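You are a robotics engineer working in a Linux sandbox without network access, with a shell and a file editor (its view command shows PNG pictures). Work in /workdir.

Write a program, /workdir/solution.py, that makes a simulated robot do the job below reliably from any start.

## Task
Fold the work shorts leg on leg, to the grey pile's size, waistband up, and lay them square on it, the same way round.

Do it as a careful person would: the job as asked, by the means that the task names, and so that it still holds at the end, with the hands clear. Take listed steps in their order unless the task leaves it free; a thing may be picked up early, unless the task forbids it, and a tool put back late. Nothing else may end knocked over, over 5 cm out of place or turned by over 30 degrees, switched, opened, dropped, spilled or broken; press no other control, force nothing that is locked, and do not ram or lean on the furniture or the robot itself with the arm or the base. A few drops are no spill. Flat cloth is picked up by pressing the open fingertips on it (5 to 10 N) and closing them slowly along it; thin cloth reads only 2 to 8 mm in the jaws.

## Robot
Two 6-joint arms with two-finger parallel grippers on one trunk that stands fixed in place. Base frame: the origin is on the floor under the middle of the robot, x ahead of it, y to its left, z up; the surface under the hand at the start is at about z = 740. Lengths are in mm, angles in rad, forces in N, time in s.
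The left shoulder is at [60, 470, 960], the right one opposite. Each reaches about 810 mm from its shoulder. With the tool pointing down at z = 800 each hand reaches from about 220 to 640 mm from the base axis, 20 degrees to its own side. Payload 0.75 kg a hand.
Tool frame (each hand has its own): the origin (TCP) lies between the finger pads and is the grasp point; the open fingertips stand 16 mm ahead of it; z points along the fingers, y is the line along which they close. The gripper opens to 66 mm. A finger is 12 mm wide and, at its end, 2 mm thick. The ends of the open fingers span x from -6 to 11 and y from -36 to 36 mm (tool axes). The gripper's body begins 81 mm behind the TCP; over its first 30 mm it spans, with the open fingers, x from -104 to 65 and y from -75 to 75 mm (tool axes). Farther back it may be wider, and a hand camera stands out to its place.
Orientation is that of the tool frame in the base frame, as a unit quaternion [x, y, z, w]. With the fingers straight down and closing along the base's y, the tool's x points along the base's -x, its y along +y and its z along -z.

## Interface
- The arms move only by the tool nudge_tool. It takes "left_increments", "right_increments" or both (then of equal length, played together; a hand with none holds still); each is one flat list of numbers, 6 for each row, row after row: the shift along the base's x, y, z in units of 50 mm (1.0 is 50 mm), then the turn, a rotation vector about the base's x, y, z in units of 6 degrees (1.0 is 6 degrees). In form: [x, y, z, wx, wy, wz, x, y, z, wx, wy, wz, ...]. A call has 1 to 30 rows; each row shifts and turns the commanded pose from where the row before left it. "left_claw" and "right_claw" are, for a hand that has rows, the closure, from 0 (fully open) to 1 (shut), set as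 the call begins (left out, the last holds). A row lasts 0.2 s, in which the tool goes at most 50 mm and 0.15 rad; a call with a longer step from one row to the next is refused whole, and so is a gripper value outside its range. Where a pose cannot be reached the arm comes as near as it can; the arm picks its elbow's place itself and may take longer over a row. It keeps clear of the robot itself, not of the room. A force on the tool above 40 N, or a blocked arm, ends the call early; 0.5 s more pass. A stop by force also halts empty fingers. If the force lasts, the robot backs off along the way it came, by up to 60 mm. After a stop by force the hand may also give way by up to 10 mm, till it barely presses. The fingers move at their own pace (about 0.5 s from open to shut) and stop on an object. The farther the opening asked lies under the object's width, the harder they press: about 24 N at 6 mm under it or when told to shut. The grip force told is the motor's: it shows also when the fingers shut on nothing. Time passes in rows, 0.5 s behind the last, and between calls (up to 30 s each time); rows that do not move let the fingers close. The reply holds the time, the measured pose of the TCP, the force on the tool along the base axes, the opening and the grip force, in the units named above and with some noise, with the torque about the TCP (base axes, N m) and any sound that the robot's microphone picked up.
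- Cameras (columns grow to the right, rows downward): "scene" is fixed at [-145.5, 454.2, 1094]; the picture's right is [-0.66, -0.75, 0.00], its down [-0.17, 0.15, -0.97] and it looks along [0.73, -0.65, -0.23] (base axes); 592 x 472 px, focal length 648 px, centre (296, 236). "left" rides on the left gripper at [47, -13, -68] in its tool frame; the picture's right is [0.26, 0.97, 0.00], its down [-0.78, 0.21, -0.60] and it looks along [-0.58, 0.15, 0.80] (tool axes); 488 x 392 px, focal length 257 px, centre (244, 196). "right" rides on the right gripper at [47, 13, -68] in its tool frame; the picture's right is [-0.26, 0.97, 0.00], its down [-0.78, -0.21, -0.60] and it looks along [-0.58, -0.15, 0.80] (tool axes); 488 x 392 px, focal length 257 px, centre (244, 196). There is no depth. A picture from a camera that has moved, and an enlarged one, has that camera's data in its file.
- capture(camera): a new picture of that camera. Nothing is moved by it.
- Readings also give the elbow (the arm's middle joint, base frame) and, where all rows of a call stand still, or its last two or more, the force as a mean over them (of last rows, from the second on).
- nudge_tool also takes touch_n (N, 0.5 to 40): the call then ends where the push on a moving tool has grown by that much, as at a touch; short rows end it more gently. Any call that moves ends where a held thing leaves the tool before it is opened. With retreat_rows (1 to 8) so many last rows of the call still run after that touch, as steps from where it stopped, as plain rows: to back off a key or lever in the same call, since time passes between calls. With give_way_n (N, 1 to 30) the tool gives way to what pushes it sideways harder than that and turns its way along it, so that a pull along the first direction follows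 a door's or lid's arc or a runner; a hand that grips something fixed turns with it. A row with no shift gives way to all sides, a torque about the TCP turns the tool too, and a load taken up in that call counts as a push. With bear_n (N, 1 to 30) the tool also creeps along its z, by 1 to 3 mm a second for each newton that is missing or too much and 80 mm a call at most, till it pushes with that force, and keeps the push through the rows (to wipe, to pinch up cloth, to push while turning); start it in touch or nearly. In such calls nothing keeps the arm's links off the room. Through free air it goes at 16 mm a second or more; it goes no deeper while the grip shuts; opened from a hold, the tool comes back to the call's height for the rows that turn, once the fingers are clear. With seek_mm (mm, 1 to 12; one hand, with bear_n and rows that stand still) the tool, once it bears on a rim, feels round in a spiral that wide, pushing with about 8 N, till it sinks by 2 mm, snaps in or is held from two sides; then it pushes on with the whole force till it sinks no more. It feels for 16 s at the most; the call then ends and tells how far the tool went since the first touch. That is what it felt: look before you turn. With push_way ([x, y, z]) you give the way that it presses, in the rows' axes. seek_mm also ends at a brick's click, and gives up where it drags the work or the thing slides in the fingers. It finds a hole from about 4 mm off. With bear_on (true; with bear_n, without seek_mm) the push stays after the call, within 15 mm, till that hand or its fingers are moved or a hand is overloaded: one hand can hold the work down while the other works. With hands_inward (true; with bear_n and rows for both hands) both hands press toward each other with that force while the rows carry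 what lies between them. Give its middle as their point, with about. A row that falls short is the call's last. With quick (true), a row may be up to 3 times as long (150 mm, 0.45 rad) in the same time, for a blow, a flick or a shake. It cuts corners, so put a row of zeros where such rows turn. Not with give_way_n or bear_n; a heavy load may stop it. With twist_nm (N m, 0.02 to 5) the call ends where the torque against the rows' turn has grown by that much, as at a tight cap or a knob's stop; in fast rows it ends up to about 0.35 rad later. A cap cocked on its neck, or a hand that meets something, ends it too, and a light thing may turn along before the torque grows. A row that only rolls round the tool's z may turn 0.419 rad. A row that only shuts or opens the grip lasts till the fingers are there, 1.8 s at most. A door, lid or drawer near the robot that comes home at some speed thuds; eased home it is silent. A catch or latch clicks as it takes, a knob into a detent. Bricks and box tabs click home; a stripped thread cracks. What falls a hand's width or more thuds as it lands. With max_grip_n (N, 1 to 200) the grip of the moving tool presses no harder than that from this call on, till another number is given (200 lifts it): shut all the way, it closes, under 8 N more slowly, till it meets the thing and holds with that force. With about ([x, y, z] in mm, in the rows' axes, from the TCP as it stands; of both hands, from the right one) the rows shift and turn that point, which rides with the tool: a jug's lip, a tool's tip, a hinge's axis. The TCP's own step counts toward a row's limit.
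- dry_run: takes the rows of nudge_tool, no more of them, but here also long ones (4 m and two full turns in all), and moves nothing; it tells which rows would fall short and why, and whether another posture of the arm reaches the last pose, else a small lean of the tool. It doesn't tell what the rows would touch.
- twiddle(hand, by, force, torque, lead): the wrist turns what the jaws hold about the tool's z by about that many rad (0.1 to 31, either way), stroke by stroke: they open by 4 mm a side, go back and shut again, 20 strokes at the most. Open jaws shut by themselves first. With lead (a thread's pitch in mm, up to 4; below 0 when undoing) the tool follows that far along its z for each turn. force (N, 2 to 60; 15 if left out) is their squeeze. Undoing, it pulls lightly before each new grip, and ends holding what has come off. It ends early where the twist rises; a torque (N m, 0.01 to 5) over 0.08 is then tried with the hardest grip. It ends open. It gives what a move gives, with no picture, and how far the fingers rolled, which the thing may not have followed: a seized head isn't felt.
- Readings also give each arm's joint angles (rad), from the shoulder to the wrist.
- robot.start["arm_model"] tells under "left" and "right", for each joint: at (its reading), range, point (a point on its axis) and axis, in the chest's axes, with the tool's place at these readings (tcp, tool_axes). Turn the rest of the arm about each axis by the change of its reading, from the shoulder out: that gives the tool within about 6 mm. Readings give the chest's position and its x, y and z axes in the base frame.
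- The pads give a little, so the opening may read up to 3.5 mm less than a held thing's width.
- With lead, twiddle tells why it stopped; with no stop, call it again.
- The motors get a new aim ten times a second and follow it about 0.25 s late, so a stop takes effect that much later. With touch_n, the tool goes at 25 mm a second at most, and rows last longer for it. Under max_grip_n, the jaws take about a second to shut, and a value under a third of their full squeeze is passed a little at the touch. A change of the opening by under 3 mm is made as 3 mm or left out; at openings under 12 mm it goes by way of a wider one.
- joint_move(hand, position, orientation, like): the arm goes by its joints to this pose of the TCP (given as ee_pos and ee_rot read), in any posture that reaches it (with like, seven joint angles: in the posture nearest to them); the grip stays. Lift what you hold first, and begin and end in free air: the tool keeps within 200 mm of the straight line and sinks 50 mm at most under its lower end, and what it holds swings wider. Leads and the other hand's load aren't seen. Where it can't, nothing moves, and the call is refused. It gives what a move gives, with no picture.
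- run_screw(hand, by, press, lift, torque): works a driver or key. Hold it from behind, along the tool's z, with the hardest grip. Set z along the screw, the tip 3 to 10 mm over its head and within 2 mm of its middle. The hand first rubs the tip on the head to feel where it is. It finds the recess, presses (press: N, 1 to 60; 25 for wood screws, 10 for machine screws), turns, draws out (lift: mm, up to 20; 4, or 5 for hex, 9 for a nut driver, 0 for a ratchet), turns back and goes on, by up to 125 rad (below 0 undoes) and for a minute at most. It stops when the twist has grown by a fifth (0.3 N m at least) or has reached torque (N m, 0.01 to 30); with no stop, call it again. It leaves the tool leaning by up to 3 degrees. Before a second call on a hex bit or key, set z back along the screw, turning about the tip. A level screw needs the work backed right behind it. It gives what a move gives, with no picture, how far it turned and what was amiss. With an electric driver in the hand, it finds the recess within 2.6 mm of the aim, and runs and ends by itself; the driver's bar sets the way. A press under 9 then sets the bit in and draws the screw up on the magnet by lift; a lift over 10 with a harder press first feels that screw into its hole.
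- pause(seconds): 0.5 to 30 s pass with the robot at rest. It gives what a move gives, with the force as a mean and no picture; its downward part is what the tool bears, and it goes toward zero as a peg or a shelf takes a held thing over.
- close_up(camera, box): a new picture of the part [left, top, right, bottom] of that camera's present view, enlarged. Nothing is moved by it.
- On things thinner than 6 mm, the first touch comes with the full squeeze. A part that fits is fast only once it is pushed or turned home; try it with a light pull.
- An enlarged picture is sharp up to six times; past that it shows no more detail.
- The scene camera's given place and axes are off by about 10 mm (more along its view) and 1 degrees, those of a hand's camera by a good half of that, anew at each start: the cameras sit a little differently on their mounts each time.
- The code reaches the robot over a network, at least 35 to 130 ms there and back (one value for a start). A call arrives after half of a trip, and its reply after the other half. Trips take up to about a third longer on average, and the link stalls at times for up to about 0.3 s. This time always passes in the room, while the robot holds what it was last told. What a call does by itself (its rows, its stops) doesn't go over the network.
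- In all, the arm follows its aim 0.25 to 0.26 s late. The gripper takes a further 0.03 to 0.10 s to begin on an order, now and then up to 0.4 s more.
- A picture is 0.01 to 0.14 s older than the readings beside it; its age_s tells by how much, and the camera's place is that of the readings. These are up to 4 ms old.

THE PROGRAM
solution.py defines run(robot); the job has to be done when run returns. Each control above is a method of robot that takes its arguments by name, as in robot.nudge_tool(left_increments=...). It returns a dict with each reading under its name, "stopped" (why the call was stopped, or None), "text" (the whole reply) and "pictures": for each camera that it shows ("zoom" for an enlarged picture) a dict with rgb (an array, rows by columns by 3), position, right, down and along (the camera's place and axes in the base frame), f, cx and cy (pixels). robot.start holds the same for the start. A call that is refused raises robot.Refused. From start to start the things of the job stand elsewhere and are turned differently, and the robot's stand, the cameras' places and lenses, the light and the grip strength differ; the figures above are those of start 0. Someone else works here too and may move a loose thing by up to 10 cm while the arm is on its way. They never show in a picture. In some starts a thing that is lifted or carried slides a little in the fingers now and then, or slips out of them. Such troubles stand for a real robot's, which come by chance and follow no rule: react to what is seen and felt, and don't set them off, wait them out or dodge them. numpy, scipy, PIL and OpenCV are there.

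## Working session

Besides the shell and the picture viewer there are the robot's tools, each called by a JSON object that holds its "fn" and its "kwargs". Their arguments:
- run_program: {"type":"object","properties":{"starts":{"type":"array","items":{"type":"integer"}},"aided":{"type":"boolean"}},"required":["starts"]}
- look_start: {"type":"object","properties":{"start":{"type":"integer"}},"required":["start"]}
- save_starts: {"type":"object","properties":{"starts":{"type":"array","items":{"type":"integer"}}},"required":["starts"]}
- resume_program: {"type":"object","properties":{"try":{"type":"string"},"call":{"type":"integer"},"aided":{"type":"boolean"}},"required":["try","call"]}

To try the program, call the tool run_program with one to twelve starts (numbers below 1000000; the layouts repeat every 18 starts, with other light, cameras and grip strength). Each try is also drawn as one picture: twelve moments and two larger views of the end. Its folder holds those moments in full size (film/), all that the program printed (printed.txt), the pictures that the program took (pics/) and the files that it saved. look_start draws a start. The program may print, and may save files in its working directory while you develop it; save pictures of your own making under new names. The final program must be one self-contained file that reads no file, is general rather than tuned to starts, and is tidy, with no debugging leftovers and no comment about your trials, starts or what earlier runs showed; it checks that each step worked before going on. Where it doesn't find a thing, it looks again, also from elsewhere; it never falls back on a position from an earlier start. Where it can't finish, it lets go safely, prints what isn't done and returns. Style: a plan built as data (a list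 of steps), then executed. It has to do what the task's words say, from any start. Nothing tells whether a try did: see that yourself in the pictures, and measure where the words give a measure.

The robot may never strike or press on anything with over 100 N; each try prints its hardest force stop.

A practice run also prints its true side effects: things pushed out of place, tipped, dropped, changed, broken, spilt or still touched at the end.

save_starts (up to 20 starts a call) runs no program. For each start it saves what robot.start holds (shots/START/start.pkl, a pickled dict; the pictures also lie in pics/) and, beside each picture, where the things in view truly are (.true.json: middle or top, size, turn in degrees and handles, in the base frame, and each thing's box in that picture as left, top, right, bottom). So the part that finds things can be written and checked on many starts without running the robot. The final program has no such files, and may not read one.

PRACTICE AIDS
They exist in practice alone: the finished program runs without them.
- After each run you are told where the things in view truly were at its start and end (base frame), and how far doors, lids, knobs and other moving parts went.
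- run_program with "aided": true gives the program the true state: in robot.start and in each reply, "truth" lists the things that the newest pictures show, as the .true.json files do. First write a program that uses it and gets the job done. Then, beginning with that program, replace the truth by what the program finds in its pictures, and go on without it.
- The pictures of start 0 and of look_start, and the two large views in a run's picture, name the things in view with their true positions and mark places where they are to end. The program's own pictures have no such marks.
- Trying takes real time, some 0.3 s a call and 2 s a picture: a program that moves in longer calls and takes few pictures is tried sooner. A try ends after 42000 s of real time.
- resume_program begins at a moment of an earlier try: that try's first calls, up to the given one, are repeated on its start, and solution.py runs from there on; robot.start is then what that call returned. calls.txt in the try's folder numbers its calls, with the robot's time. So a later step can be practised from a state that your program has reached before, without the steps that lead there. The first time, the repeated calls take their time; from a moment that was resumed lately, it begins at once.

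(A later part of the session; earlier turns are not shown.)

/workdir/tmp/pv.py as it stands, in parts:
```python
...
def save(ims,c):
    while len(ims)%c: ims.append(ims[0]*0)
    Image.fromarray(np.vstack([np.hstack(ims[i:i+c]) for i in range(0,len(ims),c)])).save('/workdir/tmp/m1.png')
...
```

View /workdir/runs/115_start423/film.png

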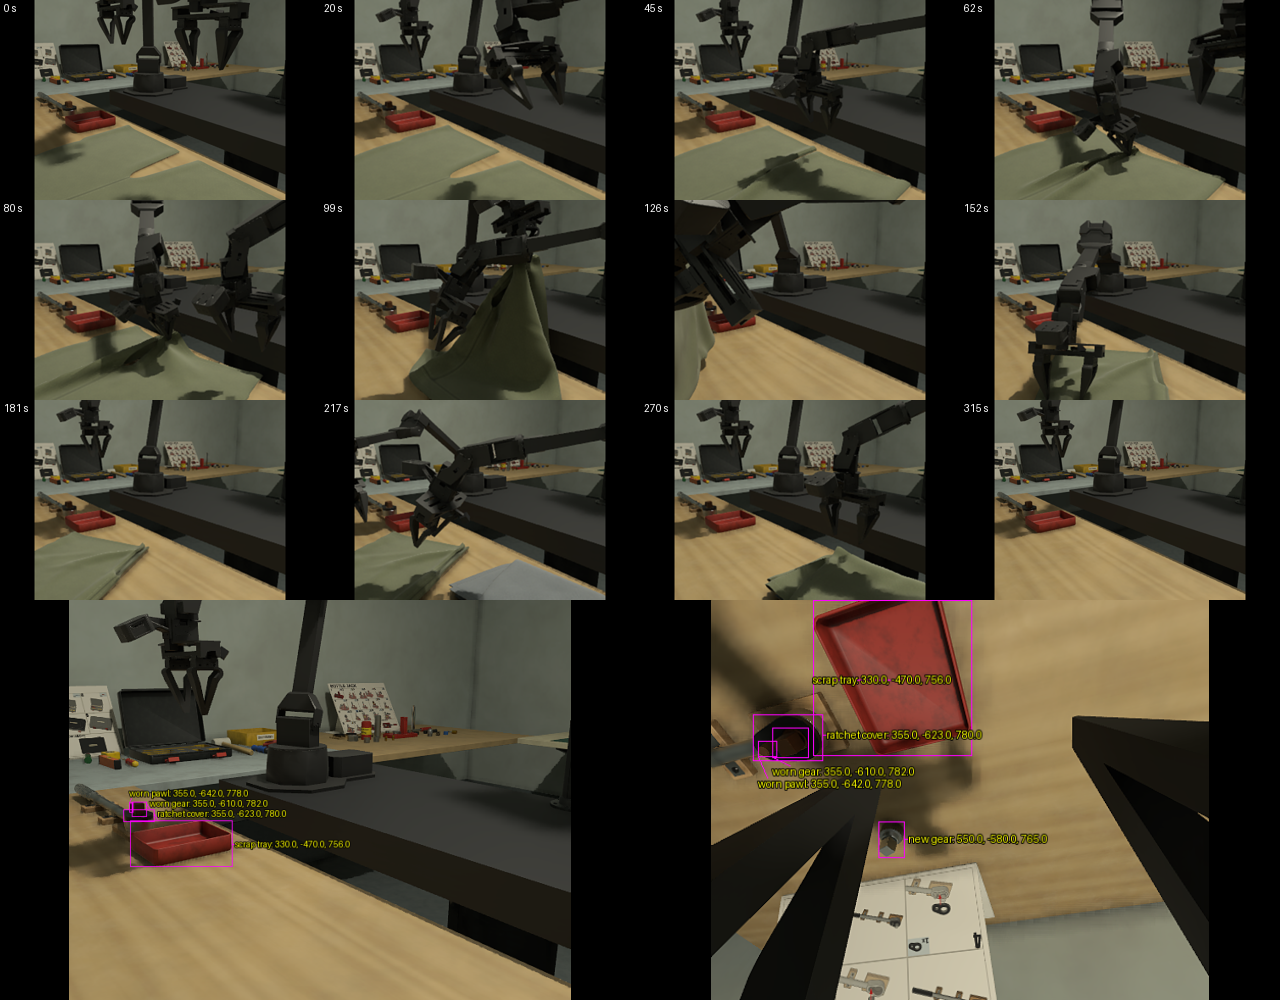

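```bash
cd /workdir && wc -c runs/115_*/printed.txt runs/114_*/printed.txt; python3 -m py_compile solution.py && echo compiles; for d in runs/114_* runs/115_*; do cmp -s $d/solution.py solution.py || echo differs $d; done; grep -nE "open\(|truth|pickle|imwrite|\.save\(" solution.py; sed -n 1,40p solution.py; tail -70 solution.py
```

```text
0 runs/115_start414/printed.txt
0 runs/115_start418/printed.txt
0 runs/115_start420/printed.txt
0 runs/115_start421/printed.txt
0 runs/115_start422/printed.txt
0 runs/115_start423/printed.txt
0 runs/115_start424/printed.txt
0 runs/115_start425/printed.txt
0 runs/115_start427/printed.txt
0 runs/115_start429/printed.txt
0 runs/115_start432/printed.txt
0 runs/115_start436/printed.txt
0 runs/114_start397/printed.txt
0 runs/114_start398/printed.txt
0 runs/114_start399/printed.txt
0 runs/114_start401/printed.txt
0 runs/114_start402/printed.txt
0 runs/114_start403/printed.txt
0 runs/114_start404/printed.txt
0 runs/114_start408/printed.txt
0 runs/114_start409/printed.txt
0 runs/114_start410/printed.txt
0 runs/114_start412/printed.txt
0 runs/114_start413/printed.txt
0 total
compiles
"""Folds the work shorts leg on leg and stacks them, waistband up, on the grey pile.

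The shorts are lifted by their middle line, so that the legs hang back to back, and laid down on
their side. They are then lifted by the second fold line and draped on the pile. That takes both
hands, and only the left one reaches the pile, so the pile is slid to the middle of the bench for
it and slid back afterwards.

Lengths are in mm and angles in degrees, joint angles in rad. A pose is (fingertip middle,
rotation) in the base frame, corrected for the arm's own errors, which are measured first.
"""
from collections import namedtuple
from contextlib import suppress
from itertools import product

import cv2
import numpy as np
from scipy.optimize import least_squares
from scipy.sparse.csgraph import connected_components
from scipy.spatial import cKDTree
from scipy.spatial.transform import Rotation

LEFT, RIGHT = "left", "right"
HANDS = (LEFT, RIGHT)
SIDE = {LEFT: -1, RIGHT: 1}
OTHER = {LEFT: RIGHT, RIGHT: LEFT}
SHOULDER = {LEFT: np.array([60.0, 470, 960]), RIGHT: np.array([60.0, -470, 960])}
REST = {LEFT: (330, 470, 1000), RIGHT: (330, -400, 1000)}
UPPER_ARM, FOREARM, WRIST_TO_TCP, ELBOW_OFFSET = 305.9, 300.0, 200.0, 0.1974
TIP, UP = np.array([0.0, 0, 16]), np.array([0.0, 0, 1])
PRESS_DOWN = {"push_way": [0, 0, -1]}

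BENCH, CLOTH, PILE_EDGE, PILE_TOP = 740.0, 744.0, 762.0, 772.0
LENGTH = 480.0          # hem to waistband
WAIST = 394.0           # along the waistband of the open shorts
FOLDED_LENGTH = 264.0   # waistband to the second fold
RIDGE = 407.0           # between the two grips on the middle line
LEG_GAP = 62.0          # between the legs, where they are pinched
LEG_EDGE = 306.0        # middle line to a leg's outer edge, near the hem
HALF_OPENING = 33.0
PILE_HALF_SIZE = (139.0, 158.5)
            print("Not done: the shorts lie on the pile, but not square within its edges.")

    def draw_pile_in(self):
        """Pushes the pile by its waistbands toward the robot, as far as it stands too far out and has room."""
        pile, (x, y) = self.pile, FRONT_CONTACT
        way = min(-pile.to_local(self.home.origin)[0], rearmost(pile) - PLATFORM_CLEAR) - 6
        start, end = pile.at(x + 24, y, BENCH), pile.at(x - way, y, BENCH)
        rotation = level_grip(LEFT, start, pile.angle, range(0, 12, 2))
        if way > 8 and rotation is not None:
            self.shove([(start, rotation), (end, rotation)], Frame(*pile.to_base([-way, 0]), pile.angle))

    def return_pile(self):
        """Slides the loaded pile back to where it stood, but clear of the robot and of the bench's edge."""
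        home = self.home
        goals = [(Frame(*(home.origin + (dx, -4)), home.angle + turn), 2 * abs(dx + 3) + abs(turn))
                 for dx in range(-19, 38, 4) for turn in range(-16, 17, 2)]
        self.push_pile([goal for goal in goals if rearmost(goal[0]) > PLATFORM_CLEAR])
        if np.linalg.norm(self.pile.origin - home.origin) > 30:
            self.draw_pile_in()
        if np.linalg.norm(self.pile.origin - home.origin) > 45:
            raise Unfinished("the pile is not back in its place")

    def give_up(self):
        """Lets go of the shorts and, if the pile has been moved, slides it back."""
        if self.pile is not self.home:
            self.withdraw()
            with suppress(Unfinished, self.arms.robot.Refused):
                self.return_pile()

    def withdraw(self):
        """Sets down anything held and takes both hands clear."""
        arms = self.arms
        holding = [hand for hand in HANDS if arms.width(hand) < 20]
        if holding:
            height = max(0, min(arms.tip(hand)[2] for hand in holding) - 850)
            arms.shift({hand: [-height * UP] for hand in holding})
        arms.hold(HANDS, 3, claw=0)
        for hand in HANDS:
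            with suppress(arms.robot.Refused):
                arms.rest(hand)


PLAN = [
    ("find the shorts", Job.survey),
    ("find the pile", Job.find_pile),
    ("bring the legs together", Job.close_legs),
    ("take the hem", Job.pinch_hem),
    ("lift the hem", Job.lift_hem),
    ("take the waistband", Job.pinch_waistband),
    ("lay leg on leg", Job.lay_leg_on_leg),
    ("make room for the pile", Job.make_room),
    ("fetch the pile", Job.fetch_pile),
    ("take the second fold line", Job.pinch_fold_line),
    ("lay the shorts on the pile", Job.lay_on_pile),
    ("pat the fold flat", Job.pat_fold),
    ("check the stack", Job.inspect_stack),
    ("put the pile back", Job.return_pile),
]


def run(robot):
    job = Job(robot)
    for number, (_, step) in enumerate(PLAN):
        try:
            step(job)
        except (Unfinished, robot.Refused) as trouble:
            print(f"Stopped: {trouble}. Not done:", "; ".join(name for name, _ in PLAN[number:]))
            job.give_up()
            break
    job.withdraw()
```

```bash
cd /workdir && python3 -c "
from PIL import Image
fs=['212','214','224','233']
ims=[Image.open(f'runs/115_start423/pics/{f}_left.png').convert('RGB').resize((732,588)) for f in fs]
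o=Image.new('RGB',(1464,1176))
for i,m in enumerate(ims): o.paste(m,((i%2)*732,(i//2)*588))
o.save('tmp/v423.png')"
```

```text
(no output)
```

View /workdir/tmp/v423.png

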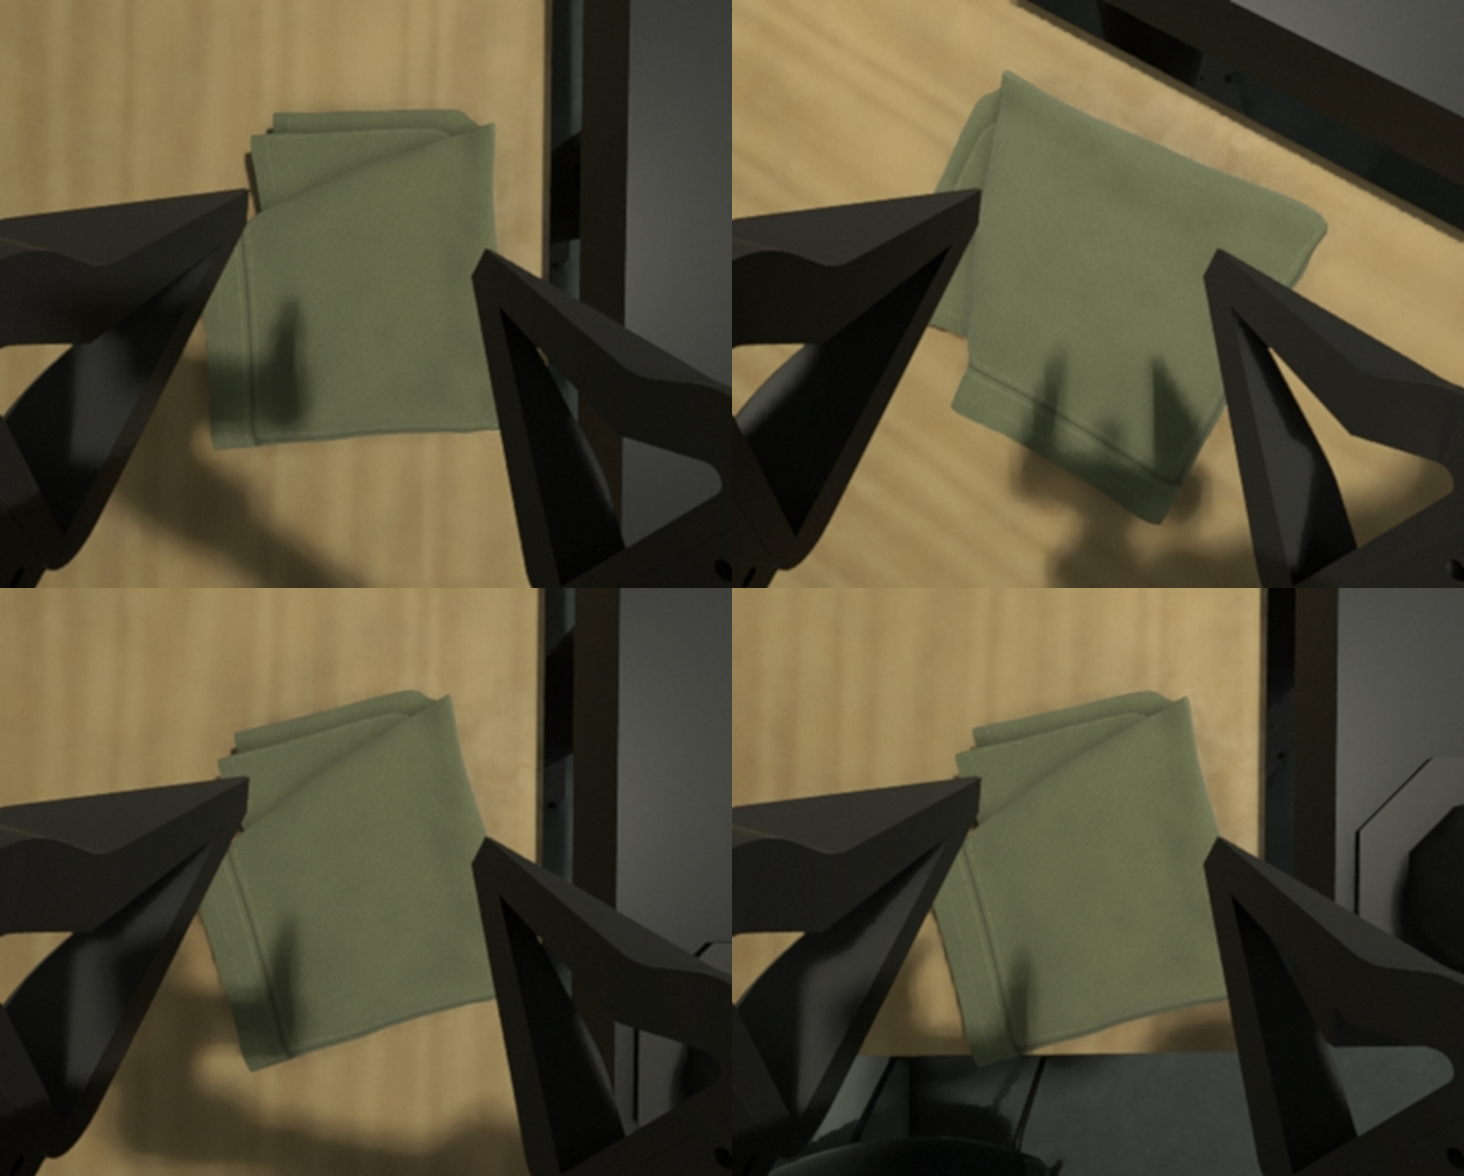

